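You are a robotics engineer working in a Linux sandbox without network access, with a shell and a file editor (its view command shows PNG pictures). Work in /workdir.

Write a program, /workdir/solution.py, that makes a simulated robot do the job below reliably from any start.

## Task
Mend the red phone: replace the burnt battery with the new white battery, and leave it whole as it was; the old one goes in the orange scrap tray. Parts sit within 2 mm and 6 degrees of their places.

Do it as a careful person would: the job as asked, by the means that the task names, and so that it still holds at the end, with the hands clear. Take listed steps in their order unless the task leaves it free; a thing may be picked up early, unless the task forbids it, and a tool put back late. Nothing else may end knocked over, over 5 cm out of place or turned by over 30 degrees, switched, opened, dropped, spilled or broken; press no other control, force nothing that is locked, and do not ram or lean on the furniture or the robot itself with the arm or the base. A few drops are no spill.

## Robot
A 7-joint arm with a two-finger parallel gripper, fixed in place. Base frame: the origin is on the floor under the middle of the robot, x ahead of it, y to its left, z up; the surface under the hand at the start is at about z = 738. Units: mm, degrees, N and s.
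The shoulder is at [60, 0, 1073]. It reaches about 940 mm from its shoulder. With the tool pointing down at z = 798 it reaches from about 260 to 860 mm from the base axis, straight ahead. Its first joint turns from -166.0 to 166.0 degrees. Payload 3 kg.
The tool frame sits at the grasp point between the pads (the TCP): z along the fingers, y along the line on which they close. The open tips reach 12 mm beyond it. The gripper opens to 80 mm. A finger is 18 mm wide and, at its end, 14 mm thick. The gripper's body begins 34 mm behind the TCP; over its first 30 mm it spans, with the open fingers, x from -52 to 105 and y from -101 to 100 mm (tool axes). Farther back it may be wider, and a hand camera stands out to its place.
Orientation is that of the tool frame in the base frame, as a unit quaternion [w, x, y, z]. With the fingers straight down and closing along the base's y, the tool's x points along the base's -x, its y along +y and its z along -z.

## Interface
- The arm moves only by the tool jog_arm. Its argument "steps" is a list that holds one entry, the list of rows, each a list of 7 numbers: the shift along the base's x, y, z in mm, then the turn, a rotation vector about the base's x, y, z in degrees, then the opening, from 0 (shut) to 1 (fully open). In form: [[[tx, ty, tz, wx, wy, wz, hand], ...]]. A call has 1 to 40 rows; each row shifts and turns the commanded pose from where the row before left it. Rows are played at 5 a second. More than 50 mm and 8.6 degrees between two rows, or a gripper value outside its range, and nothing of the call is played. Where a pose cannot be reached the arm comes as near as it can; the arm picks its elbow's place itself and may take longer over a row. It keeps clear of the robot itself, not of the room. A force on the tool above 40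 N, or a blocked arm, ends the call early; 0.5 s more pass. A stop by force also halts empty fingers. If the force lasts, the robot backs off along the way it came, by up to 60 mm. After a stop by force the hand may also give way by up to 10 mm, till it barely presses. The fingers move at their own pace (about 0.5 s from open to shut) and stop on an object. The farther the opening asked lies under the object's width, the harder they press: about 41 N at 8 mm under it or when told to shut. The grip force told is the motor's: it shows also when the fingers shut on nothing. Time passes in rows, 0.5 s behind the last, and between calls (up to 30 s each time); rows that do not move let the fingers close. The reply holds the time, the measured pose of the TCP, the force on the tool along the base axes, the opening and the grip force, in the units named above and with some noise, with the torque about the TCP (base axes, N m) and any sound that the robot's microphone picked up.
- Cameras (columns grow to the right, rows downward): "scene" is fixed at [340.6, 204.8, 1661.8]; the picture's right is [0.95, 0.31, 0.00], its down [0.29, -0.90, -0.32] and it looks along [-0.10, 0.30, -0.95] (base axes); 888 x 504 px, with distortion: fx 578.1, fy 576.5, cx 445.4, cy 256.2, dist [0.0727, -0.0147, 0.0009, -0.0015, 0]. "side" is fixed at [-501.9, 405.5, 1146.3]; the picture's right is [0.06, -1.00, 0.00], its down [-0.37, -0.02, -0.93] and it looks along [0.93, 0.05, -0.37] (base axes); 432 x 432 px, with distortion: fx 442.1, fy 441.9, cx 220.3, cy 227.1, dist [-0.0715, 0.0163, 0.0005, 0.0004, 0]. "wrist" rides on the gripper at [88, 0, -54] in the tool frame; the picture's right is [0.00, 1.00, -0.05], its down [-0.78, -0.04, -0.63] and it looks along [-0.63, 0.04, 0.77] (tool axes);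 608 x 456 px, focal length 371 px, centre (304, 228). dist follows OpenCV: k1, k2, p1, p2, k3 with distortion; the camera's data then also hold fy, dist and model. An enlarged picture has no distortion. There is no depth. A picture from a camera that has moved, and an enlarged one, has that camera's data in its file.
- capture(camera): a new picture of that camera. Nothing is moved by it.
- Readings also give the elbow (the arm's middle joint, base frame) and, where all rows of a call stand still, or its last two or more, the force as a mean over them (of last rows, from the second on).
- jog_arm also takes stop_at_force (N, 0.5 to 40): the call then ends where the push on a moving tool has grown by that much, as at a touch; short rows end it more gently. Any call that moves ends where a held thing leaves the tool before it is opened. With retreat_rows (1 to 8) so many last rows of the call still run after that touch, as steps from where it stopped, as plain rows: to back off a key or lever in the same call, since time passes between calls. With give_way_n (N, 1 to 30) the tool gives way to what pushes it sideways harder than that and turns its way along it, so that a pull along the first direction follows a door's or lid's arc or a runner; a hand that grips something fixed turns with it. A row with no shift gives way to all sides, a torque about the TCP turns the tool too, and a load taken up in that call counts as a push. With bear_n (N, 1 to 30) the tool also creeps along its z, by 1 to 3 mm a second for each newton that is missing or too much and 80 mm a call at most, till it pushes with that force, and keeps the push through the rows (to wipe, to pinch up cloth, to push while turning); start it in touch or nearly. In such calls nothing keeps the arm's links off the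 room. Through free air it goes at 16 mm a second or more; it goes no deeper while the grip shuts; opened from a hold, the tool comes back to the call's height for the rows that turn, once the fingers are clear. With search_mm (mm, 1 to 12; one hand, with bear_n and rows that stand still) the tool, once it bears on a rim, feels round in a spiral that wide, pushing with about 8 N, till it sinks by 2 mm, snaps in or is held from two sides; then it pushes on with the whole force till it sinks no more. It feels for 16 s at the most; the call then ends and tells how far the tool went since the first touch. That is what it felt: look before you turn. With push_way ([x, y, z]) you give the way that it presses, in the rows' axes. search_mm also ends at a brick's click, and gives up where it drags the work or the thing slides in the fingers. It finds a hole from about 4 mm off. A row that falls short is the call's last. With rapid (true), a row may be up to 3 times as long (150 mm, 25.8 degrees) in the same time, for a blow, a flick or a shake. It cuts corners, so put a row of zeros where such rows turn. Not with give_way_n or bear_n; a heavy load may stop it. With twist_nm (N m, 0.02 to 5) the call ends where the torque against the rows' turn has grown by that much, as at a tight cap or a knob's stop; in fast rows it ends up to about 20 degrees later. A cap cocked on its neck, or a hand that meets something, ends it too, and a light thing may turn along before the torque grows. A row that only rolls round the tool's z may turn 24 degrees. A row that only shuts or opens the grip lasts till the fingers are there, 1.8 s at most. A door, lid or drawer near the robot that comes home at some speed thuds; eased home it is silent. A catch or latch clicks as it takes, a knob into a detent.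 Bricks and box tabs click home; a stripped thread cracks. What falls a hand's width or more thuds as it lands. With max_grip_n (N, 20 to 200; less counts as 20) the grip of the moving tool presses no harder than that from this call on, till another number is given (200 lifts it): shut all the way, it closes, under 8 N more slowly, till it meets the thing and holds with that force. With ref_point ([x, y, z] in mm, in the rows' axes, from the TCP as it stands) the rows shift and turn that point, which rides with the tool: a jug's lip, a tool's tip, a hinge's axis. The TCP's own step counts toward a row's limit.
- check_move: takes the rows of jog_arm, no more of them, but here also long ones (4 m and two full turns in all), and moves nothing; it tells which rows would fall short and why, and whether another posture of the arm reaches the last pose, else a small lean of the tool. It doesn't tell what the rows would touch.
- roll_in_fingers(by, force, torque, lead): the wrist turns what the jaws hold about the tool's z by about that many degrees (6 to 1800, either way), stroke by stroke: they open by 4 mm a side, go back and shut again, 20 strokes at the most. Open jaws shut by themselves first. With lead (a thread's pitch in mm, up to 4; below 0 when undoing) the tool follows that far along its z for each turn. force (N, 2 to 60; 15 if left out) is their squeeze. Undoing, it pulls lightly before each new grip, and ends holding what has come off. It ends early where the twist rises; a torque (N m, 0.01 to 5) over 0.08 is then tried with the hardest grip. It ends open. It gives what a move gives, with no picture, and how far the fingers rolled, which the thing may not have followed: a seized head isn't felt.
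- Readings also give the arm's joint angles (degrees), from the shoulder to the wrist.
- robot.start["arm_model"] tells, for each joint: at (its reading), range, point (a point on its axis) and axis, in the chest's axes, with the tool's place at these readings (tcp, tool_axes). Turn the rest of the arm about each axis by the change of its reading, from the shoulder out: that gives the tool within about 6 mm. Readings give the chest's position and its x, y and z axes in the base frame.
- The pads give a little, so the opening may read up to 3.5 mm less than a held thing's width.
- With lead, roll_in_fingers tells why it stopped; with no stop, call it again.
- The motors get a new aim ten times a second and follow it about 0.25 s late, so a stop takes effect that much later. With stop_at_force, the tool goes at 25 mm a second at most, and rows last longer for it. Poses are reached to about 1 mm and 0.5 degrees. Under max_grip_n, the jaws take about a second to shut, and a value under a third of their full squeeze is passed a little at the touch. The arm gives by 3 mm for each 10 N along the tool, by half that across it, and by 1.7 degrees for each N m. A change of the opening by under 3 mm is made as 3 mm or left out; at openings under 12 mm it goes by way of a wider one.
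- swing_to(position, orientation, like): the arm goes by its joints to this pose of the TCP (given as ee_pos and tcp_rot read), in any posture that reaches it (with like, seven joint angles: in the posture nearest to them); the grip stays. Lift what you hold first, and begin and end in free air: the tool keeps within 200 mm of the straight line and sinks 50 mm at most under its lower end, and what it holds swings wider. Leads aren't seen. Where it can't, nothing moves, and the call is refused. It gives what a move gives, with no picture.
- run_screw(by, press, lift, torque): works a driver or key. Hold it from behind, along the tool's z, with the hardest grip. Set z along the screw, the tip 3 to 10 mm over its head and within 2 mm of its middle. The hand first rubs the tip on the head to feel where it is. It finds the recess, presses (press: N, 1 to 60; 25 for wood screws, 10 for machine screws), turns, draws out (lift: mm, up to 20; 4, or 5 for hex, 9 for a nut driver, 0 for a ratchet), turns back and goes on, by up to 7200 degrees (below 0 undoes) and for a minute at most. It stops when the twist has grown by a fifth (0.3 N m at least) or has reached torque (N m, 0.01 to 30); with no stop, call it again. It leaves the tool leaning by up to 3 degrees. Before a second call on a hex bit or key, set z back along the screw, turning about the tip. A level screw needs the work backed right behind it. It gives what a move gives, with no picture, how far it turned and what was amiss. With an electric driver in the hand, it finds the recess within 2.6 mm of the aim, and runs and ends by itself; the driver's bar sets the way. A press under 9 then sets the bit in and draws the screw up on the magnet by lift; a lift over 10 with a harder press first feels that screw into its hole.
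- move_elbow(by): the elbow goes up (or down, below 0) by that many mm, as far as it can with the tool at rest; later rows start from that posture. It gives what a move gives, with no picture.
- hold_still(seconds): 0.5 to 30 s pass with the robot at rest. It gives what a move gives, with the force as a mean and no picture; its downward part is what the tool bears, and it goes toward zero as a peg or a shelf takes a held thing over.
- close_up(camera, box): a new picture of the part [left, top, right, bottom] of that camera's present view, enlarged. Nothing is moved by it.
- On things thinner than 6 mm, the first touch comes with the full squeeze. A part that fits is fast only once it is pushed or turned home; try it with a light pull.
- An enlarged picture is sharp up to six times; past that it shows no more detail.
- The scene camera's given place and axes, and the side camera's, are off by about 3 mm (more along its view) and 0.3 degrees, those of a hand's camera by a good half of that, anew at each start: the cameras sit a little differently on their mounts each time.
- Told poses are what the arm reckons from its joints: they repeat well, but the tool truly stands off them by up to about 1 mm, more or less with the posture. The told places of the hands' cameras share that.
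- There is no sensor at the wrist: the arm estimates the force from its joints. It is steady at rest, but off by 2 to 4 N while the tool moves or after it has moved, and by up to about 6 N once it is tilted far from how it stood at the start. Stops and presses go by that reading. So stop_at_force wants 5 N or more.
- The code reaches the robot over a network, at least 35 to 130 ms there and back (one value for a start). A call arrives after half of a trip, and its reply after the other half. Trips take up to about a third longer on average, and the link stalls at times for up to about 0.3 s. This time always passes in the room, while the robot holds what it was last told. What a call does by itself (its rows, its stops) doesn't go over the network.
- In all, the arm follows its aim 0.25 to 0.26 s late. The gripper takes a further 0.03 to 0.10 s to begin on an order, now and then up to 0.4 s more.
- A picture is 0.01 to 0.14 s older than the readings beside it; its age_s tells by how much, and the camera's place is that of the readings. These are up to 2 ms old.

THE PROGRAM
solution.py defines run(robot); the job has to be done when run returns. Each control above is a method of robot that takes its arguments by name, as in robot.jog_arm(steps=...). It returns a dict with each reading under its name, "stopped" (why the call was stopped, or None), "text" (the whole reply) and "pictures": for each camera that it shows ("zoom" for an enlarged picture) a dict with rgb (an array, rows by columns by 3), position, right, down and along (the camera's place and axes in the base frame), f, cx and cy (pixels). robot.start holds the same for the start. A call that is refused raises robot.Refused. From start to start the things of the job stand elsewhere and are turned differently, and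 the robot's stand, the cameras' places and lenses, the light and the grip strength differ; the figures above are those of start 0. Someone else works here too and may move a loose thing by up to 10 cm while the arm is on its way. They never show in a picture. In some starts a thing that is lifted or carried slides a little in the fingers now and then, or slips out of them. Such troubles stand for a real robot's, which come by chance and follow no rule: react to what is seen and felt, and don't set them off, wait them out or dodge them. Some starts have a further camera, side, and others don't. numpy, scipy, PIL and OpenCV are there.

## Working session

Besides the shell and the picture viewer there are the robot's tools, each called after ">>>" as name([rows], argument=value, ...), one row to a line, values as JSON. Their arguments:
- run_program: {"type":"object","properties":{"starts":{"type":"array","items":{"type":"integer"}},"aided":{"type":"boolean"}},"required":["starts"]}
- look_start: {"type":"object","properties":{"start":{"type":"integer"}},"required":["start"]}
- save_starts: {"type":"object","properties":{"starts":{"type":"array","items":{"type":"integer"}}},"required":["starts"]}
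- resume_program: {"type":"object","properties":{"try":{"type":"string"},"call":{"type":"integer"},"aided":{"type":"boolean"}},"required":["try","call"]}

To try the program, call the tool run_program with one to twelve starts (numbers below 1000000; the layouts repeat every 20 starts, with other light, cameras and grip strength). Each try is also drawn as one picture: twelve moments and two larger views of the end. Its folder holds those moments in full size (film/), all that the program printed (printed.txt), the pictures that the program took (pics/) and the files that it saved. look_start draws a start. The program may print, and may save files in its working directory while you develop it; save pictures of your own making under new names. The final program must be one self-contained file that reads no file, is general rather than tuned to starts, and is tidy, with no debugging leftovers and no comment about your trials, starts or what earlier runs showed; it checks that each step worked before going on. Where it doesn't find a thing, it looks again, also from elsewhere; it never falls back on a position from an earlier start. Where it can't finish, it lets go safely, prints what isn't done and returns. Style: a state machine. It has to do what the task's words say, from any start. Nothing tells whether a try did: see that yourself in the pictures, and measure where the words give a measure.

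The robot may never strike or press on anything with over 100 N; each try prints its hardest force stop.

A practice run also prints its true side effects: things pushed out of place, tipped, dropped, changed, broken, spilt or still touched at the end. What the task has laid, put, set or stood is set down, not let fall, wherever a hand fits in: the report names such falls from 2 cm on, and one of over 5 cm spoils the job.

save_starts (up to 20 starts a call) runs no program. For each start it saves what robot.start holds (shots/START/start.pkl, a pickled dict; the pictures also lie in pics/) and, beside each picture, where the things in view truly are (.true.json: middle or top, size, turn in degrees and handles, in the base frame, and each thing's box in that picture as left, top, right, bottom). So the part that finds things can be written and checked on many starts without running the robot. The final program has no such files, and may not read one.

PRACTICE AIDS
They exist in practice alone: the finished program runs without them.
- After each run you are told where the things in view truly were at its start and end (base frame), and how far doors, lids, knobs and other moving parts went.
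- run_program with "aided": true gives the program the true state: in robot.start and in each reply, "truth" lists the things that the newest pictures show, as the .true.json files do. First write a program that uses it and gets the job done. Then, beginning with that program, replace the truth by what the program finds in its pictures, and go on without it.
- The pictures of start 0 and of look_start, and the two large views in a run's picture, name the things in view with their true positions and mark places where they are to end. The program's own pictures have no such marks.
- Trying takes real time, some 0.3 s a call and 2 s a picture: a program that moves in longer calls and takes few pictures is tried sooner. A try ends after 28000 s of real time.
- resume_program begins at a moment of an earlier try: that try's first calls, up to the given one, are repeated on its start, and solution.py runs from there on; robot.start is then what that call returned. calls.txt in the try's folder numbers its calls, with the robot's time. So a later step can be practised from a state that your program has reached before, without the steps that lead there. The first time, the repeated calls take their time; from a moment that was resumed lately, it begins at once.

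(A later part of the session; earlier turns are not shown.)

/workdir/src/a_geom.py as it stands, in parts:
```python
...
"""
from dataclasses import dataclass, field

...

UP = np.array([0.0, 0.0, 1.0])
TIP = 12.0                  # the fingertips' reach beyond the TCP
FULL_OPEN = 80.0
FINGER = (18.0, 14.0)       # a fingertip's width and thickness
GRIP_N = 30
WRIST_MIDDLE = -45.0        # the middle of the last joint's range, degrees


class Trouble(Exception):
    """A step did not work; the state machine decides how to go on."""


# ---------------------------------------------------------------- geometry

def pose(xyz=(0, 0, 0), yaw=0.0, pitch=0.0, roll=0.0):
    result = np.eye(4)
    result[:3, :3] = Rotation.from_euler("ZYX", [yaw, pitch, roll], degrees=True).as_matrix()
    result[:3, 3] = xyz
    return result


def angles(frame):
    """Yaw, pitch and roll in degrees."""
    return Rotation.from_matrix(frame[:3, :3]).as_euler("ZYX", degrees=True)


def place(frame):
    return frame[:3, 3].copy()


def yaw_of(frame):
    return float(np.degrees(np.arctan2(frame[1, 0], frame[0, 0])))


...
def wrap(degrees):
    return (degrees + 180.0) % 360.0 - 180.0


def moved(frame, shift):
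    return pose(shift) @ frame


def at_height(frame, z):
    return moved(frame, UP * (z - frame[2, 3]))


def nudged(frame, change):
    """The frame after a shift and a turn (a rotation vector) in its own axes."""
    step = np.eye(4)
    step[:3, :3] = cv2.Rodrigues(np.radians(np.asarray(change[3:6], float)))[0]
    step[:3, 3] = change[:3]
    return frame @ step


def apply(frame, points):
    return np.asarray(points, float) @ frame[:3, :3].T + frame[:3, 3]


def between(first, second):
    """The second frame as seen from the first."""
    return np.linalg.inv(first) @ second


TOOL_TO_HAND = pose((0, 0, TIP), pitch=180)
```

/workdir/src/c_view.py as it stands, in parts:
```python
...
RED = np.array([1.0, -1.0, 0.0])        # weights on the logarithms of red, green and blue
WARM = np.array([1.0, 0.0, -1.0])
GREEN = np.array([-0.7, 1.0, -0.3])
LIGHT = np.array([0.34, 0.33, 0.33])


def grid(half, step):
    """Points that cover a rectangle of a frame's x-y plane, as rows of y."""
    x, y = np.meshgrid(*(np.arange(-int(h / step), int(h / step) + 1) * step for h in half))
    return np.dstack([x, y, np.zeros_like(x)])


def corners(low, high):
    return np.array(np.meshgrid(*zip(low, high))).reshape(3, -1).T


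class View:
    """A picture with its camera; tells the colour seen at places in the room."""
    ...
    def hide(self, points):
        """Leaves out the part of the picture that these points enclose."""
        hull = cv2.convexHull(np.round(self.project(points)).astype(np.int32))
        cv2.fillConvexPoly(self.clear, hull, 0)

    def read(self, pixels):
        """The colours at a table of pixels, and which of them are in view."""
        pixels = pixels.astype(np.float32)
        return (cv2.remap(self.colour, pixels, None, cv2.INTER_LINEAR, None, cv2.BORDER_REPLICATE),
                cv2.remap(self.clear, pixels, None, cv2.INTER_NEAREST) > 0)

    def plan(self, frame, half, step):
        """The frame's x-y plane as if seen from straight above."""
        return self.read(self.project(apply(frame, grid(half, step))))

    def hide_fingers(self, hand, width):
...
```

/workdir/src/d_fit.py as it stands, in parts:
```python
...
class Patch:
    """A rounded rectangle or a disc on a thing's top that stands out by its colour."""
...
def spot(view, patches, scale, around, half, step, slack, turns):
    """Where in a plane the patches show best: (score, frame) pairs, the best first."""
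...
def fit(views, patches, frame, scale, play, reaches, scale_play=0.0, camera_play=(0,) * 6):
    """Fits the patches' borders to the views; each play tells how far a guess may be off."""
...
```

View /tmp/m.png

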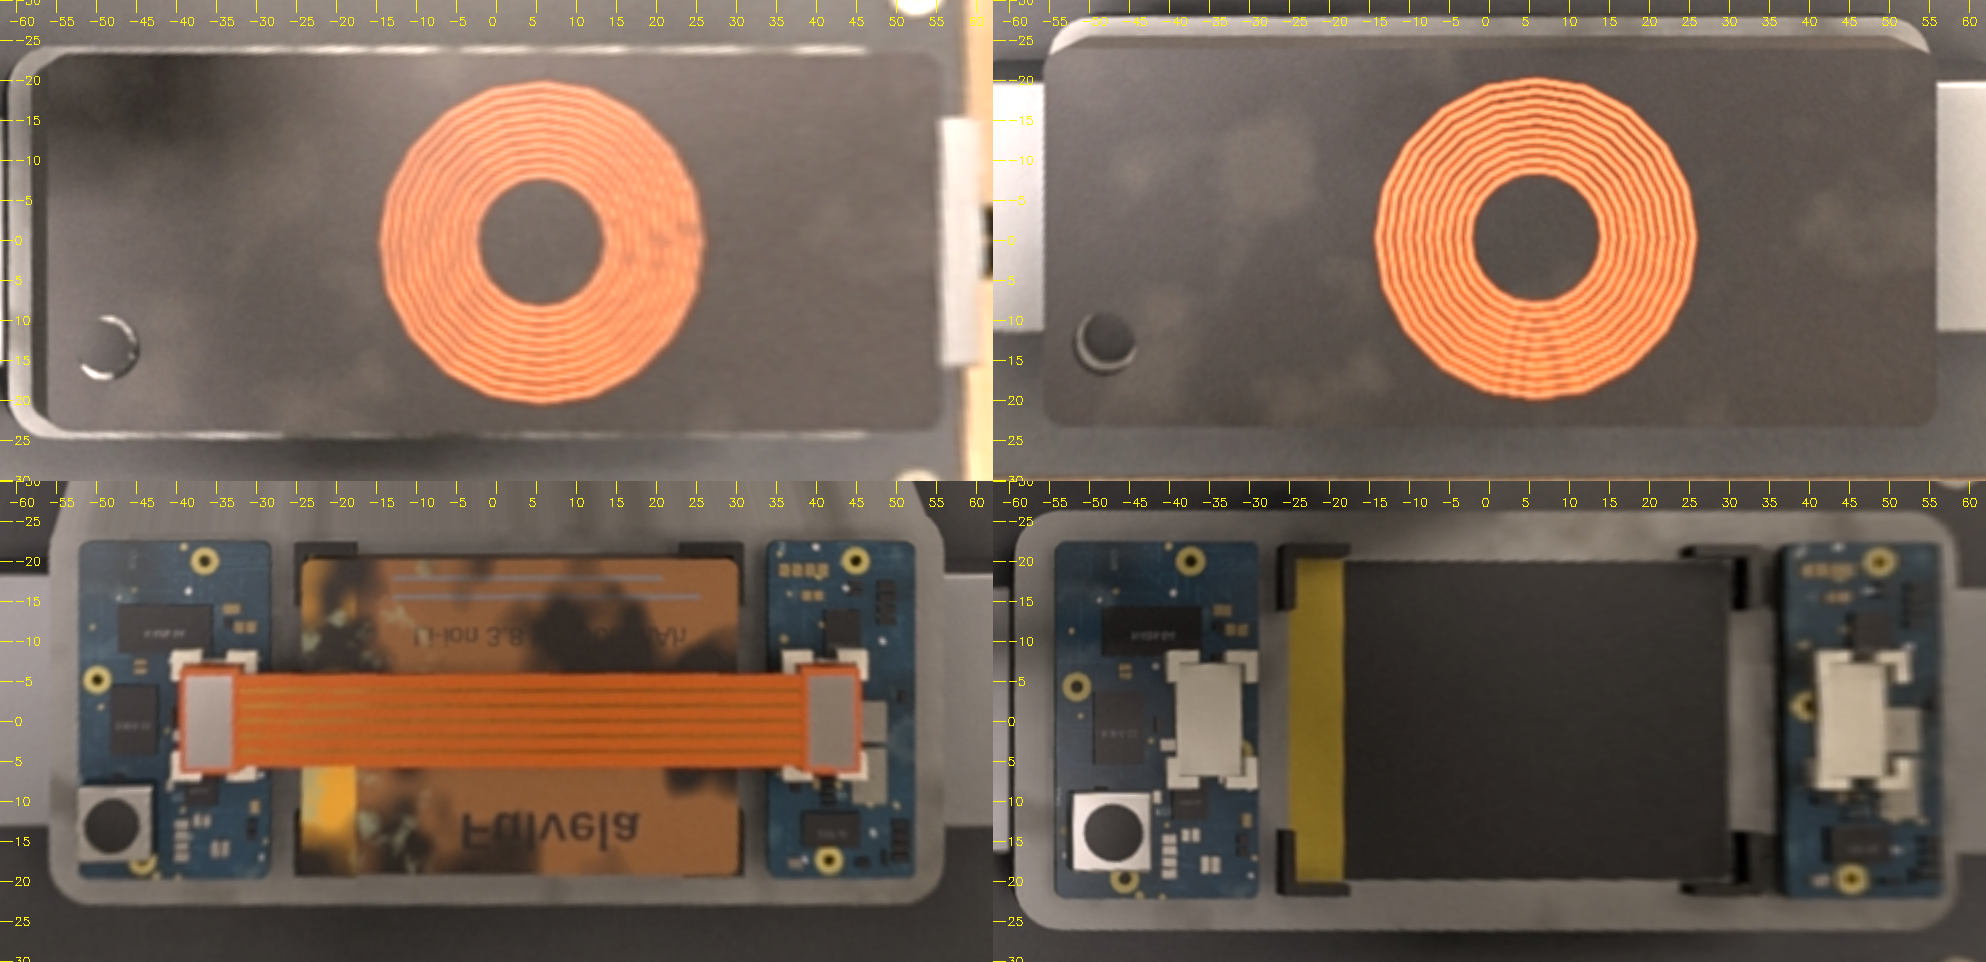

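```bash
cd /workdir
python3 - <<'E'
import re
p='/workdir/src/c_view.py'; s=open(p).read()
s=s.replace("GREEN = np.array([-0.7, 1.0, -0.3])\n","GREEN = np.array([-0.7, 1.0, -0.3])\nBLUE = np.array([0.0, 0.0, 1.0])\n")
s=s.replace("LIGHT = np.array([0.34, 0.33, 0.33])\n","LIGHT = np.array([0.34, 0.33, 0.33])\nUNSEEN = 0.4                            # what a hidden border counts; a clear one counts 1\n")
open(p,'w').write(s)
p='/workdir/src/d_fit.py'; s=open(p).read()
s=re.sub(r"UNSEEN = 0.4.*\n\n\n","",s)
open(p,'w').write(s)
E
cat > src/b_arm.py <<'E'

# --------------------------------------------------------------------- arm

class Arm:
    """Moves the hand and keeps track of its aim, its readings and sounds."""

    def __init__(self, robot):
        self.robot = robot
        self.reading = robot.start
        self.aim = self.hand
        self.opening = FULL_OPEN
        self.sounds = ""
        first_joint = np.array(robot.start["arm_model"]["point"][0])
        self.shoulder = (np.array(robot.start["chest position"])
                         + first_joint @ np.array(robot.start["chest axes"]))

    @property
    def hand(self):
        tool = pose(self.reading["ee_pos"])
        tool[:3, :3] = Rotation.from_quat(np.roll(self.reading["tcp_rot"], -1)).as_matrix()
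        return tool @ TOOL_TO_HAND

    @property
    def height(self):
        return self.hand[2, 3]

    @property
    def width(self):
        return self.reading["gripper_width"]

    @property
    def force(self):
        return np.array(self.reading["force"])

    def note(self, reply):
        self.sounds += " " + str(reply.get("heard") or "")
        if "joint angles" in reply:
            self.reading = reply
        return reply

    def bearing(self, point):
        return float(np.degrees(np.arctan2(*(point[:2] - self.shoulder[:2])[::-1])))

    def wrist_twist(self, frame):
        """About how far the last joint stands from the middle of its range."""
        return wrap(self.bearing(place(frame)) - yaw_of(frame) - WRIST_MIDDLE)

    def _angles(self, frame):
        """The frame's angles, with the yaw wound as the wrist can reach it."""
        result = angles(frame)
        result[0] = self.bearing(place(frame)) - WRIST_MIDDLE - self.wrist_twist(frame)
        return result

    def _line(self, start, goal, step):
        """Hand poses from start to goal, at most step mm apart."""
        begin, end = self._angles(start), self._angles(goal)
        shift = place(goal) - place(start)
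        count = int(max(np.linalg.norm(shift) / step, np.abs(end - begin).sum() / 8.0)) + 1
        return [pose(place(start) + shift * part, *(begin + (end - begin) * part))
                for part in np.arange(1, count + 1) / count]

    def _follow(self, path, **options):
        """Plays a list of hand poses; tells whether a touch ended it."""
        for first in range(0, len(path), 40):
            tool, rows = self.aim @ np.linalg.inv(TOOL_TO_HAND), []
            for frame in path[first:first + 40]:
                goal = frame @ np.linalg.inv(TOOL_TO_HAND)
                shift = np.round(place(goal) - place(tool), 1)
                turn = Rotation.from_matrix(goal[:3, :3] @ tool[:3, :3].T).as_rotvec(degrees=True)
                turn = np.round(turn, 1)
                tool[:3, :3] = Rotation.from_rotvec(turn, degrees=True).as_matrix() @ tool[:3, :3]
                tool[:3, 3] += shift
                rows.append([*shift.tolist(), *turn.tolist(), float(self.opening / FULL_OPEN)])
            reply = self.note(self.robot.jog_arm(steps=[rows], **options))
            stopped = reply["stopped"] or ""
            if "row's line" in stopped:
                self.aim = at_height(self.aim, self.height)
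                return True
            if stopped or "short" in reply["text"]:
                self.aim = self.hand
                if "stop_at_force" in options and "force" in stopped:
                    return True
                raise Trouble(stopped or "a pose was out of reach")
            self.aim = tool @ TOOL_TO_HAND
        return False

    def move(self, *goals, step=30.0, opening=None):
        """Goes through the goals in straight lines, with a halt at each."""
        if opening is not None:
            self.opening = opening
        path, start = [], self.aim
        for goal in goals:
            path += self._line(start, goal, step) + [goal] * 2
            start = goal
        self._follow(path)

    def settle(self, goal):
        """Goes to the goal and corrects the aim till the measured pose agrees, seen from above."""
        self.move(goal)
        for _ in range(5):
            shift = (place(goal) - place(self.hand)) * (1, 1, 0)
            turn = wrap(yaw_of(goal) - yaw_of(self.hand))
            if np.linalg.norm(shift) <= 0.5 and abs(turn) <= 0.4:
                break
            turn *= abs(turn) > 0.3
            self.move(moved(self.aim, np.clip(0.7 * shift, -1.5, 1.5)) @ pose(yaw=0.7 * turn))

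    def feel_toward(self, z, step=0.7, force=5.0):
        """Goes straight up or down to z; tells whether something held the hand back."""
        path = self._line(self.aim, at_height(self.aim, z), step)
        return self._follow(path, stop_at_force=force)

    def touch(self, lowest):
        """The height of what lies under the fingertips, or None."""
        if not self.feel_toward(lowest):
            return None
        self.move(at_height(self.aim, self.height - 1.5))
        return self.height

    def lean(self, depth):
        """Aims that much deeper, giving way to what pushes the hand sideways."""
        self.move(moved(self.aim, np.append(np.clip(0.1 * self.force[:2], -0.5, 0.5), -depth)))

    def rise(self, z):
        if self.aim[2, 3] < z:
            self.move(at_height(self.aim, z), step=12.0)

    def set_fingers(self, opening, squeeze=GRIP_N):
        self.opening = min(opening, FULL_OPEN)
        self._follow([self.aim] * 2, max_grip_n=squeeze)

E
cat > src/e_things.py <<'E'

# ------------------------------------------------------------------ things
# The measures are those of a phone 122 mm long; its true scale is measured.

@dataclass(eq=False)
class Thing:
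    name: str
    size: tuple
    patches: list
    in_phone: tuple = (0, 0, 0)     # its top's middle, from that of the back cover
    grip_at: float = 0.0            # where along it the fingers take it
    grip_depth: tuple = (0, 0)      # how far below its top the tips reach: least and wanted
    snaps: bool = True
    scale: float = 1.0
    frame: np.ndarray = None        # where it was last seen or put
    seat: np.ndarray = None         # where it belongs in the phone
    seated: bool = False

    @property
    def measures(self):
        return self.scale * np.array(self.size)


def make_things():
    cover = Thing("red back cover", (122, 56.2, 10.6), [
        Patch(RED / 0.3, (61, 28.15), 8, wall=10.6),
        Patch(-RED / 0.3, (6.1, 6.1), 6.1, (-48.6, 13.3)),
    ], grip_depth=(6, 8.5))
    inner = Thing("black inner cover", (112, 47.6, 7.4), [
        Patch(-LIGHT / 0.25, (56, 23.8), 6, wall=7.4),
        Patch(WARM / 0.4, (20.1, 20.1), 20.1, (5.7, 0)),
        Patch(-WARM / 0.4, (8, 8), 8, (5.7, 0)),
    ], (0, 0, -1.2), grip_depth=(4, 6))
    link = Thing("orange ribbon link", (85.6, 13.4, 3.1), [
        Patch(WARM / 0.5, (36.1, 5.8), 1.5),
        Patch(-WARM / 0.4, (2.9, 5.7), 1, (-39, 0)),
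        Patch(-WARM / 0.4, (2.9, 5.7), 1, (39, 0)),
    ], (3, 0, -2.5), grip_at=39, grip_depth=(1.3, 6))
    old = Thing("burnt battery", (55.4, 40.1, 5), [
        Patch(-LIGHT / 0.2, (27.7, 20.05), 2, wall=5),
    ], (3, 0, -4.1), grip_depth=(2.2, 3.6), snaps=False)
    new = Thing("white battery", old.size, [
        Patch(BLUE / 0.3, (24.3, 20.05), 2, (3.4, 0)),
        Patch(WARM / 0.5, (3.4, 20.05), 1.5, (-24.3, 0)),
    ], old.in_phone, grip_depth=old.grip_depth, snaps=False)
    tray = Thing("orange scrap tray", (124, 124, 28), [
        Patch(WARM / 0.35, (62, 62), 14, wall=28),
    ])
    return cover, inner, link, old, new, tray

E
cat > src/f_eyes.py <<'E'

# -------------------------------------------------------------------- eyes

class Eyes:
    """Takes pictures; knows how the hand camera sits and how far its data are off."""

    def __init__(self, robot, arm):
        self.robot, self.arm = robot, arm
        self.mount = between(arm.hand, View(robot.start["pictures"]["wrist"]).camera)
        self.error = np.zeros(6)

    def look(self, camera="wrist"):
        view = View(self.arm.note(self.robot.capture(camera=camera))["pictures"][camera])
        if camera == "wrist":
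            view.camera = nudged(view.camera, self.error)
            view.hide_fingers(self.arm.hand, self.arm.width)
        return view

    def look_down_on(self, frame):
        """A wide view of the frame's surroundings, with its y running down the picture."""
        camera = frame @ pose(yaw=180, roll=168) @ pose((0, 0, -420))
        self.arm.move(camera @ np.linalg.inv(self.mount), step=40.0)
        return self.look()


class Floorplan:
    """The bare, level ground around the phone, as a wide view shows it."""
    HALF, STEP = (330, 240), 1.5

    def __init__(self, view, bench):
        self.bench = bench
        self.points = grid(self.HALF, self.STEP)
        x, y = self.points[..., 0], self.points[..., 1]
        colour, seen = view.plan(bench, self.HALF, self.STEP)
        colour = cv2.GaussianBlur(colour, None, 1.2)
        slope = np.hypot(cv2.Sobel(colour, -1, 1, 0), cv2.Sobel(colour, -1, 0, 1)).max(2) / 8
        smooth = seen & (slope < max(0.02, 3 * np.median(slope[seen])))
        regions, _ = ndimage.label(ndimage.binary_opening(smooth, iterations=2))
        large = [regions == label for label, count in enumerate(np.bincount(regions.ravel()))
                 if label and count * self.STEP ** 2 > 8000]
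        by_holder = (np.abs(x) < 50) & (np.abs(y) < 80)
        table = sum((region for region in large if region[by_holder].any()), np.zeros_like(seen))
        if not table.any():
            raise Trouble("no bare table is seen around the phone")
        green = colour @ GREEN - np.median(colour[table] @ GREEN)
        self.mat = sum((region for region in large if np.median(green[region]) > 0.15
                        and np.median(colour[region] @ (0, 1, -1)) > 0), np.zeros_like(seen))
        self.bare = table | self.mat
        self.back = y[table & (np.abs(x) < 50)].max()       # beyond this, things may stand tall

    def block(self, frame):
        self.bare &= np.linalg.norm((apply(self.bench, self.points) - place(frame))[..., :2], axis=2) > 45

    def parking_place(self, part, arm, held):
        """Where to lay the held part, so that it lies flat and the fingers fit beside it."""
        room = (self.STEP * ndimage.distance_transform_edt(self.bare)).astype(np.float32)
        from_shoulder = apply(self.bench, self.points) - arm.shoulder
        bearing = np.degrees(np.arctan2(from_shoulder[..., 1], from_shoulder[..., 0]))
        in_reach = np.linalg.norm(from_shoulder[..., :2], axis=2) < REACH - abs(held[0, 3])
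        length, width, thickness = part.measures
        best_cost, best = np.inf, None
        for turn in range(0, 360, 15):
            hand = pose(yaw=turn) @ np.linalg.inv(held)
            on_part = np.abs(apply(pose(yaw=-turn), grid((75, 75), self.STEP)))
            on_hand = np.abs(apply(np.linalg.inv(hand), grid((75, 75), self.STEP)))
            footprint = ((on_part[..., 0] <= length / 2) & (on_part[..., 1] <= width / 2)
                         | (on_hand[..., 0] <= FINGER[0] / 2) & (on_hand[..., 1] <= width / 2 + GAP + FINGER[1]))
            margin = cv2.erode(room, footprint.astype(np.uint8), borderValue=0)
            twist = wrap(bearing - yaw_of(self.bench @ hand) - WRIST_MIDDLE)
            farthest = self.points[..., 1] + apply(hand, corners(*HAND_BODY))[:, 1].max()
            cost = (0.5 * np.linalg.norm(self.points, axis=2) - 70 * self.mat - 6 * np.minimum(margin, 6)
                    + 0.1 * np.abs(twist - arm.wrist_twist(arm.aim)))
            cost[(margin <= 0) | ~in_reach | (np.abs(twist) > 150) | (farthest > self.back)] = np.inf
            cell = np.unravel_index(cost.argmin(), cost.shape)
            if cost[cell] < best_cost:
                top = self.points[cell] + UP * (thickness + MAT * self.mat[cell])
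                best_cost, best = cost[cell], self.bench @ pose(top, turn)
        if best is None:
            raise Trouble(f"there is no free place for the {part.name}")
        return best

E
cat > src/g_job.py <<'E'

# --------------------------------------------------------------------- job

class Repair:
    """The state machine: each state is a method that returns the next state."""

    def __init__(self, robot):
        self.robot = robot
        self.arm = Arm(robot)
        self.eyes = Eyes(robot, self.arm)
        self.cover, self.inner, self.link, self.old, self.new, self.tray = make_things()
        self.jobs = [(self.cover, self.park), (self.inner, self.park), (self.link, self.park),
                     (self.old, self.scrap), (self.new, self.insert), (self.link, self.insert),
                     (self.inner, self.insert), (self.cover, self.insert)]
        self.home = self.arm.hand
        self.bench = None       # on the table under the phone, with y away from the robot
        self.floorplan = None
        self.held = None        # the part's frame as seen from the hand, while it is held
        self.setbacks = 0       # within the present job

    @property
    def part(self):
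        return self.jobs[0][0]

    @property
    def clear_height(self):
        """Above this, nothing on the table is in the way."""
        return self.bench[2, 3] + PHONE_TOP + 12

    def run(self):
        state = self.find_phone
        while state:
            try:
                state = state()
            except (Trouble, self.robot.Refused) as trouble:
                print(f"{self.part.name}, {state.__name__}: {trouble}")
                self.setbacks += 1
                state = self.recover if self.setbacks <= MOST_SETBACKS else self.give_up

    # Finding things

    def find_phone(self):
        """Looks with the fixed camera, then makes sure from above with the hand camera."""
        ground = pose(UP * (TABLE_ABOUT + PHONE_TOP))
        found = [candidate for camera in ("scene", "wrist") for candidate in spot(
            self.eyes.look(camera), self.cover.patches[:1], 1, ground, (950, 950), 4, 7, range(0, 180, 6))]
        for score, frame in sorted(found, key=lambda candidate: -candidate[0])[:3]:
            if score < 0.6 or np.linalg.norm((place(frame) - self.arm.shoulder)[:2]) > REACH + 30:
                continue
            view = self.eyes.look_down_on(self.bench_under(frame) @ pose(SURVEY_SPOTS[0]))
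            score, frame = spot(view, self.cover.patches, 1, frame, (40, 40), 1.5, 4, range(0, 360, 4))[0]
            result = fit([view], self.cover.patches, frame, 1, (5, 5, 0, 0, 0, 5), (5, 3, 2), 0.05)
            if score > 0.7 and result.support > 0.8 and abs(result.scale - 1) < 0.12:
                self.cover.frame, self.cover.scale = result.frame, result.scale
                return self.measure_phone
        raise Trouble("the phone is not seen")

    def bench_under(self, cover):
        away = self.arm.bearing(place(cover)) - 90 - yaw_of(cover)
        return cover @ pose(-UP * PHONE_TOP, 90 * round(away / 90))

    def measure_phone(self):
        """Three views and a touch give the phone's pose, its scale and the camera's error."""
        cover, views = self.cover, []
        self.eyes.error = np.zeros(6)
        stands = [cover.frame @ pose(yaw=turn) @ pose((30, 0, 60) if turn % 180 else (0, 0, 45))
                  for turn in (0, 90, 180, 270)]
        across = min(stands[1::2], key=lambda stand: abs(self.arm.wrist_twist(stand)))
        for stand in sorted([stands[0], across, stands[2]], key=self.arm.wrist_twist, reverse=True):
            self.arm.move(stand, opening=FULL_OPEN)
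            views.append(self.eyes.look())
        result = fit(views, cover.patches, cover.frame, cover.scale, (5, 5, 10, 0, 0, 3),
                     (10, 6, 3, 1.5), 0.05, CAMERA_PLAY)
        cover.frame, cover.scale = result.frame, result.scale
        self.arm.move(moved(self.hand_at(cover.frame), 9 * UP), opening=0)
        top = self.arm.touch(cover.frame[2, 3] - 10)
        if top is None:
            raise Trouble("the phone is not felt")
        self.arm.rise(top + 4)
        self.arm.move(moved(self.hand_at(cover.frame), UP * (top + 8 - cover.frame[2, 3])), opening=FULL_OPEN)
        views.append(self.eyes.look())
        result = fit(views, cover.patches, at_height(cover.frame, top), cover.scale, (5, 5, 0, 0, 0, 3),
                     (5, 3, 1.5, 1), 0.05, CAMERA_PLAY)
        if result.support < 0.8:
            raise Trouble("the views of the phone disagree")
        self.eyes.error = result.camera_error
        self.bench = self.bench_under(result.frame)
        for part in (cover, self.inner, self.link, self.old):
            part.scale, part.seated = result.scale, True
            part.frame = part.seat = result.frame @ pose(part.scale * np.array(part.in_phone))
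        self.new.scale = result.scale
        return self.begin_job

    def survey(self, spot_number=0):
        self.arm.rise(self.clear_height + 10)
        return self.eyes.look_down_on(self.bench @ pose(SURVEY_SPOTS[spot_number]))

    def spot_tray(self, view, around, half):
        """Updates the tray's place; tells whether the view shows it."""
        tray = self.tray
        rim = at_height(around, self.bench[2, 3] + tray.size[2])
        score, frame = spot(view, tray.patches, tray.scale, rim, half, 3, 9, range(0, 90, 6))[0]
        if score < 0.62:
            return False
        result = fit([view], tray.patches, frame, tray.scale, (8, 8, 0, 0, 0, 5), (10, 6, 3), 0.05)
        tray.frame, tray.scale = result.frame, result.scale
        return True

    def begin_job(self):
        if not self.jobs:
            return self.finish
        if self.jobs[0][1] != self.insert:
            view = self.survey()
            self.floorplan = Floorplan(view, self.bench)
            self.spot_tray(view, self.bench, (380, 300))
        return self.search if self.part.frame is None else self.locate

    def search(self):
        """Looks for the part in wide views, from one place after another."""
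        part = self.part
        for number in range(len(SURVEY_SPOTS)):
            view = self.survey((number + self.setbacks // 2) % len(SURVEY_SPOTS))
            found = [candidate for ground in (MAT, 15, PHONE_TOP - 5) for candidate in spot(
                view, part.patches, part.scale, moved(self.bench, UP * (ground + part.measures[2])),
                (360, 260), 2, 4, range(0, 360, 6))]
            score, frame = max(found, key=lambda candidate: candidate[0])
            if score > 0.6:
                part.frame = frame
                return self.locate
        raise Trouble("it is not seen anywhere")

    def hand_at(self, frame, along=0.0):
        """The hand's pose on the present part, turned the way that suits the wrist."""
        twist = abs(self.arm.wrist_twist(frame))
        flip = twist > 178 if self.part.grip_at else twist > 90
        return frame @ pose((along * self.part.scale, 0, 0), 180 * flip)

    def hover(self, frame):
        above = pose(place(frame) + 40 * UP, yaw_of(self.hand_at(frame)))
        above = at_height(above, max(above[2, 3], self.clear_height))
        self.arm.rise(self.clear_height)
        self.arm.move(above, opening=FULL_OPEN)
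        return self.eyes.look()

    def locate(self):
        """Finds the part exactly, by a close view and a touch on its top."""
        part = self.part
        view = self.hover(part.frame)
        if not part.seated:
            level = pose(place(part.frame), yaw_of(part.frame))
            turns = range(-90, 90, 5) if part in (self.link, self.old) else range(0, 360, 5)
            score, frame = max((spot(view, part.patches, part.scale, moved(level, UP * lift), (45, 45), 1, 2.5,
                                     turns)[0] for lift in (0, -5, 5, -10, 10)), key=lambda candidate: candidate[0])
            if score < 0.6:
                part.frame = None
                raise Trouble("it is not where it was")
            part.frame = frame
            shift = between(level, frame)
            if np.hypot(*shift[:2, 3]) > 15 or abs(yaw_of(shift)) > 15:
                view = self.hover(frame)
            result = fit([view], part.patches, frame, part.scale, (5, 5, 5, 0, 0, 5), (4, 2.5, 1.5))
            part.frame = result.frame
        self.arm.move(moved(self.hand_at(part.frame), 20 * UP), moved(self.hand_at(part.frame), 5 * UP), opening=0)
        top = self.arm.touch(part.frame[2, 3] - 6)
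        if top is None or abs(top - part.frame[2, 3]) > 2.5:
            raise Trouble("it is not felt where it was seen")
        part.frame = at_height(part.frame, top)
        if part.seated:
            part.seat = part.frame
        else:
            part.frame = fit([view], part.patches, part.frame, part.scale, (3, 3, 0, 0, 0, 3), (2.5, 1.5, 1)).frame
        return self.grip

    # Taking a part

    def clearance(self, frame):
        """The fingers' gap beside the part; at the link's socket they stay on its rim."""
        at_socket = self.part is self.link and np.linalg.norm(place(frame) - place(self.link.seat)) < 4
        return 1.2 if at_socket else GAP

    def grip(self):
        part, arm = self.part, self.arm
        width, top = part.measures[1], part.frame[2, 3]
        least, wanted = part.grip_depth
        arm.rise(top + 4)
        arm.opening = width + 2 * self.clearance(part.frame)
        arm.settle(moved(self.hand_at(part.frame, part.grip_at), 4 * UP))
        arm.feel_toward(top - wanted)
        if top - arm.height < least:
            raise Trouble("a finger landed on something")
        arm.set_fingers(0, GRIP_N + 10 * self.setbacks)
        if not -3 < arm.width - width < 1:
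            raise Trouble(f"the fingers shut to {arm.width:.1f} mm")
        self.held = between(arm.hand, part.frame)
        return self.lift

    def lift(self):
        arm = self.arm
        if arm.feel_toward(arm.height + 16, step=1.2, force=MOST_PUSH):
            raise Trouble("it does not come loose")
        self.check_hold()
        self.part.seated = False
        arm.rise(self.carry_height())
        return self.jobs[0][1]

    def carry_height(self):
        length, width, thickness = self.part.measures
        lowest = apply(self.held, corners((-length / 2, -width / 2, -thickness), (length / 2, width / 2, 0)))
        return self.clear_height - min(lowest[:, 2].min(), 0)

    def check_hold(self):
        """Makes sure that the part is still held, and sees how it sits in the fingers."""
        part = self.part
        if self.arm.width < part.measures[1] - 4:
            raise Trouble("it slipped out of the fingers")
        view = self.eyes.look()
        result = fit([view], part.patches, self.arm.hand @ self.held, part.scale,
                     (4, 0.5, 2, 1, 5, 1), (4, 2.5, 1.5, 1))
        if result.support > 0.5:
            self.held = between(self.arm.hand, result.frame)
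        return view

    def carry_over(self, frame):
        self.arm.rise(self.carry_height())
        self.arm.move(at_height(frame @ np.linalg.inv(self.held), self.carry_height()))

    # Putting it somewhere

    def lay(self, frame, above=7.0):
        """Lowers the held part till it rests; tells how far over the frame that is, or None."""
        goal = frame @ np.linalg.inv(self.held)
        self.arm.settle(moved(goal, above * UP))
        return self.arm.height - goal[2, 3] if self.arm.feel_toward(goal[2, 3] - 8) else None

    def let_go(self):
        self.part.frame, self.held = self.arm.hand @ self.held, None
        self.arm.set_fingers(self.part.measures[1] + 2 * self.clearance(self.part.frame))
        self.arm.rise(self.part.frame[2, 3] + 6)

    def park(self):
        for _ in range(4):
            frame = self.floorplan.parking_place(self.part, self.arm, self.held)
            self.carry_over(frame)
            self.check_hold()
            height = self.lay(frame)
            if height is not None and height < 3.5:
                self.let_go()
                return self.end_job
            self.floorplan.block(frame)
        raise Trouble("no place was level")

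    def scrap(self):
        tray = self.tray
        for number in range(2 * len(SURVEY_SPOTS)):
            if tray.frame is not None:
                aslant = wrap(4 * (yaw_of(tray.frame) + 45 - yaw_of(self.arm.aim))) / 4
                before = pose(place(tray.frame), yaw_of(self.arm.aim) + aslant)
                self.carry_over(before @ pose((-20, 0, 0)) @ self.held)
                view = self.check_hold()
                length, width, thickness = self.old.measures + 4
                view.hide(apply(self.arm.hand @ self.held,
                                corners((-length / 2, -width / 2, -thickness), (length / 2, width / 2, 0))))
                if self.spot_tray(view, tray.frame, (70, 70)):
                    if np.linalg.norm(place(tray.frame) - place(before)) < 12:
                        break
                    continue
            if not self.spot_tray(self.survey(number // 2), self.bench, (380, 300)):
                tray.frame = None
        else:
            raise Trouble("the tray is not found")
        floor = at_height(tray.frame, self.bench[2, 3] + TRAY_FLOOR + self.old.measures[2])
        height = self.lay(pose(place(floor), yaw_of(self.arm.aim @ self.held)), above=tray.size[2] + 6)
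        if height is None or height > 6:
            raise Trouble("the tray's floor is not felt")
        self.let_go()
        self.new.seat = self.old.seat
        return self.end_job

    def insert(self):
        """Lays the part in its seat, trying a little to each side if it rests on a rim."""
        part, arm = self.part, self.arm
        self.carry_over(part.seat)
        self.check_hold()
        height = part.measures[2] + 2
        for x, y in SEAT_TRIES:
            height = self.lay(part.seat @ pose((x, y, 0)), above=height + 2)
            if height is None:
                raise Trouble("the seat is not felt")
            if height < (2.6 if part.snaps else 1.4):
                self.let_go()
                return self.press
            arm.rise(arm.height + 2)
        raise Trouble("it does not go into its seat")

    def press(self):
        """Presses the part home with shut fingers, till its top is as low as it was."""
        part, arm = self.part, self.arm
        home = part.seat[2, 3]
        arm.sounds = ""
        arm.move(at_height(self.hand_at(part.seat), arm.aim[2, 3]), opening=0)
        at_rest = arm.force[2]
        if arm.touch(home - 4) is None:
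            raise Trouble("it is not felt in its seat")
        for _ in range(16):
            pushing = arm.force[2] - at_rest
            is_down = arm.height < home + 0.35
            if "snap" in arm.sounds or pushing > MOST_PUSH or (is_down and pushing > 8 and not part.snaps):
                break
            arm.lean(1.2)
        arm.move(at_height(arm.aim, arm.height - 1.5), step=2.0)
        proud = arm.height - home
        arm.rise(home + 6)
        if abs(proud) > 0.6:
            raise Trouble(f"it stands {proud:.1f} mm proud")
        return self.inspect

    def inspect(self):
        part = self.part
        view = self.hover(part.seat)
        result = fit([view], part.patches, part.seat, part.scale, (2, 2, 0, 0, 0, 1), (2.5, 1.5, 1))
        off = between(part.seat, result.frame)
        if result.support < 0.5 or np.hypot(*off[:2, 3]) > 1.5 or abs(yaw_of(off)) > 3:
            raise Trouble("it does not look seated")
        part.frame, part.seated = part.seat, True
        return self.end_job

    def end_job(self):
        self.jobs.pop(0)
        self.setbacks = 0
        return self.begin_job

    # Endings

    def release_safely(self):
        """Sets down whatever is still held, and takes the hand up."""
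        if self.held is not None:
            if self.arm.width > self.part.measures[1] - 4:
                self.arm.feel_toward(self.bench[2, 3] - 3, step=1.5)
                self.let_go()
            else:
                self.held = None
                if not self.part.seated:
                    self.part.frame = None
        elif self.arm.opening == 0 and self.arm.width > 3:
            self.arm.set_fingers(self.arm.width + 4)
        self.arm.rise(self.arm.height + 20 if self.bench is None else self.clear_height)

    def recover(self):
        self.release_safely()
        if self.bench is not None:
            return self.begin_job
        swing = 25 * ((self.setbacks + 1) // 2) * (-1) ** self.setbacks
        self.arm.move(pose(self.arm.shoulder, swing) @ moved(self.home, -self.arm.shoulder))
        return self.find_phone

    def give_up(self):
        try:
            self.release_safely()
            self.arm.rise(self.arm.height + 80)
        except (Trouble, self.robot.Refused) as trouble:
            print(f"The hand could not be cleared: {trouble}")
        print("Not done:", ", ".join(f"{state.__name__} the {part.name}" for part, state in self.jobs))

    def finish(self):
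        self.arm.rise(self.clear_height + 100)
        print("The battery is replaced and the phone is whole.")


def run(robot):
    Repair(robot).run()
E
python3 - <<'E'
p='/workdir/src/a_geom.py'; s=open(p).read()
a=s.index('UP = np'); b=s.index('\n\nclass Trouble')
s=s[:a]+'''UP = np.array([0.0, 0.0, 1.0])
TIP = 12.0                  # the fingertips' reach beyond the TCP
FULL_OPEN = 80.0
FINGER = (18.0, 14.0)       # a fingertip's width and thickness
HAND_BODY = ((-105, -101, 46), (52, 101, 76))
GAP = 4.0                   # between a part and the fingers that go down beside it
GRIP_N = 30
MOST_PUSH = 32.0            # N, to pull a part loose or press it home
REACH = 760.0               # from the shoulder, level, with the fingers straight down
WRIST_MIDDLE = -40.0        # about the middle of the last joint's range, degrees
CAMERA_PLAY = (1.5, 1.5, 2.5, 0.2, 0.2, 0.2)    # how far the hand camera's data may be off
TABLE_ABOUT = 738.0         # only to begin the search; heights are then seen and felt
PHONE_TOP = 33.5            # over the table, in its holder
MAT = 4.0
TRAY_FLOOR = 4.0
SURVEY_SPOTS = ((-10, -25, 0), (-150, -25, 0), (130, -25, 0), (0, -130, 0))
SEAT_TRIES = ((0, 0), (1, 0), (-1, 0), (0, 1), (0, -1), (1, 1), (-1, -1), (1, -1), (-1, 1), (2, 0), (-2, 0))
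MOST_SETBACKS = 7           # within one job
'''+s[b:]
s=s.replace('import dataclass, field','import dataclass')
open(p,'w').write(s)
E
cat > src/z_debug.py <<'E'


# ---- practice only
import pickle, traceback
def run(robot):
    np.set_printoptions(precision=1, suppress=True, linewidth=200)
    log=open('log.txt','w'); D=[]; T={}; G=globals()
    def L(*a): print(*a,file=log,flush=True)
    R=Repair(robot); st=['']
    def rel(f):
        r=f if R.cover.seat is None else between(R.cover.seat,f)
        return f'{place(r)}{angles(r)}'
    def truth(n):
        t=T.get(n)
        return '' if not t else 'T'+rel(pose(t['centre'][:2]+[t['foot_top_z'][1]],t['yaw']))+f" tilt {t['tilt']}"
    class Rob:
        start=robot.start; Refused=robot.Refused; n=0
        def jog_arm(s,**k):
            r=robot.jog_arm(**k); s.n+=1; R.arm.reading=r
            L('  ',s.n,r['time'],rel(R.arm.hand),'F',np.array(r['force']),'w',r['gripper_width'],r['grip_force'],r.get('heard') or '',(r['stopped'] or '')[:70], 'SHORT '+r['text'][:300] if 'short' in r['text'] else '')
            return r
        def capture(s,camera):
            r=robot.capture(camera=camera); s.n+=1; T.clear()
            for t in r.get('truth',[]): T[t['name']]=t
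            name=R.part.name if R.jobs else ''
            p=dict(r['pictures'][camera]); p['rgb']=cv2.imencode('.png',p['rgb'])[1]
            D.append(dict(n=s.n,state=st[0],job=8-len(R.jobs),cam=camera,pic=p,hand=R.arm.hand,width=R.arm.width,truth=dict(T),error=R.eyes.error,held=R.held,bench=R.bench,
                          things={t.name:(t.frame,t.seat,t.scale) for t in (R.cover,R.inner,R.link,R.old,R.new,R.tray)}))
            L('  ',s.n,'PIC',len(D)-1,camera,truth(name))
            return r
        def __getattr__(s,k): return getattr(robot,k)
    R.robot=R.arm.robot=R.eyes.robot=Rob()
    f0,s0=G['fit'],G['spot']
    def fit_(*a,**k):
        r=f0(*a,**k); L('   fit',rel(r.frame),'s %.3f sup %.2f view %.2f'%(r.scale,r.support,r.in_view),r.camera_error if r.camera_error.any() else '', 'inhand %s%s'%(place(between(R.arm.hand,r.frame)),angles(between(R.arm.hand,r.frame))) if R.held is not None else ''); return r
    def spot_(*a,**k):
        r=s0(*a,**k); L('   spot',[round(s,2) for s,_ in r],rel(r[0][1])); return r
    G['fit'],G['spot']=fit_,spot_
    def wrapstate(n):
        m=getattr(Repair,n)
        def w(self):
            st[0]=n; L(n,self.part.name if self.jobs else '')
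            try: return m(self)
            except Trouble as t: L('TROUBLE',t); raise
        w.__name__=n; setattr(Repair,n,w)
    for n in 'find_phone measure_phone begin_job search locate grip lift park scrap insert press inspect recover give_up finish'.split(): wrapstate(n)
    R.jobs=[(p,getattr(R,s.__name__)) for p,s in R.jobs]
    try: R.run()
    except Exception: traceback.print_exc(); L(traceback.format_exc())
    pickle.dump(D,open('data.pkl','wb'))
E
cat src/*.py > solution.py && python3 -c "import solution" && df -h /workdir | tail -1
```

```text
/dev/vda        252G  1.8G   80G   3% /
```

>>> run_program(starts=[40], aided=true)

```text
start 40: the program ran to its end; ended at 537 s after 305 calls; force stops 0; side effects: none; picture: runs/020_start40/film.png
truly, at the start (base frame, mm): white battery middle [88.0, 589.0, 751.0], turned 123.0 degrees; red back cover middle [272.0, 558.0, 766.0], turned -39.0 degrees; scrap top [388.0, 396.0, 742.0], turned -40.0 degrees; orange scrap tray middle [388.0, 396.0, 752.0], turned -40.0 degrees
truly, at the end (base frame, mm): white battery middle [274.0, 556.0, 765.0], turned -39.0 degrees; orange ribbon link middle [132.0, 575.0, 743.0], turned 66.0 degrees; black inner cover middle [209.0, 478.0, 742.0], turned -39.0 degrees; red back cover middle [178.0, 700.0, 747.0], turned -39.0 degrees; burnt battery middle [388.0, 395.0, 744.0], turned 6.0 degrees; scrap top [388.0, 396.0, 742.0], turned -40.0 degrees; orange scrap tray middle [388.0, 396.0, 752.0], turned -40.0 degrees
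orange ribbon link, grip: the fingers shut to 15.8 mm
orange ribbon link, grip: the fingers shut to 15.8 mm
white battery, insert: it does not go into its seat
orange ribbon link, locate: it is not where it was
orange ribbon link, search: it is not seen anywhere
orange ribbon link, locate: it is not where it was
orange ribbon link, locate: it is not where it was
orange ribbon link, search: it is not seen anywhere
orange ribbon link, search: it is not seen anywhere
orange ribbon link, search: it is not seen anywhere
orange ribbon link, search: it is not seen anywhere
Not done: insert the orange ribbon link, insert the black inner cover, insert the red back cover
```

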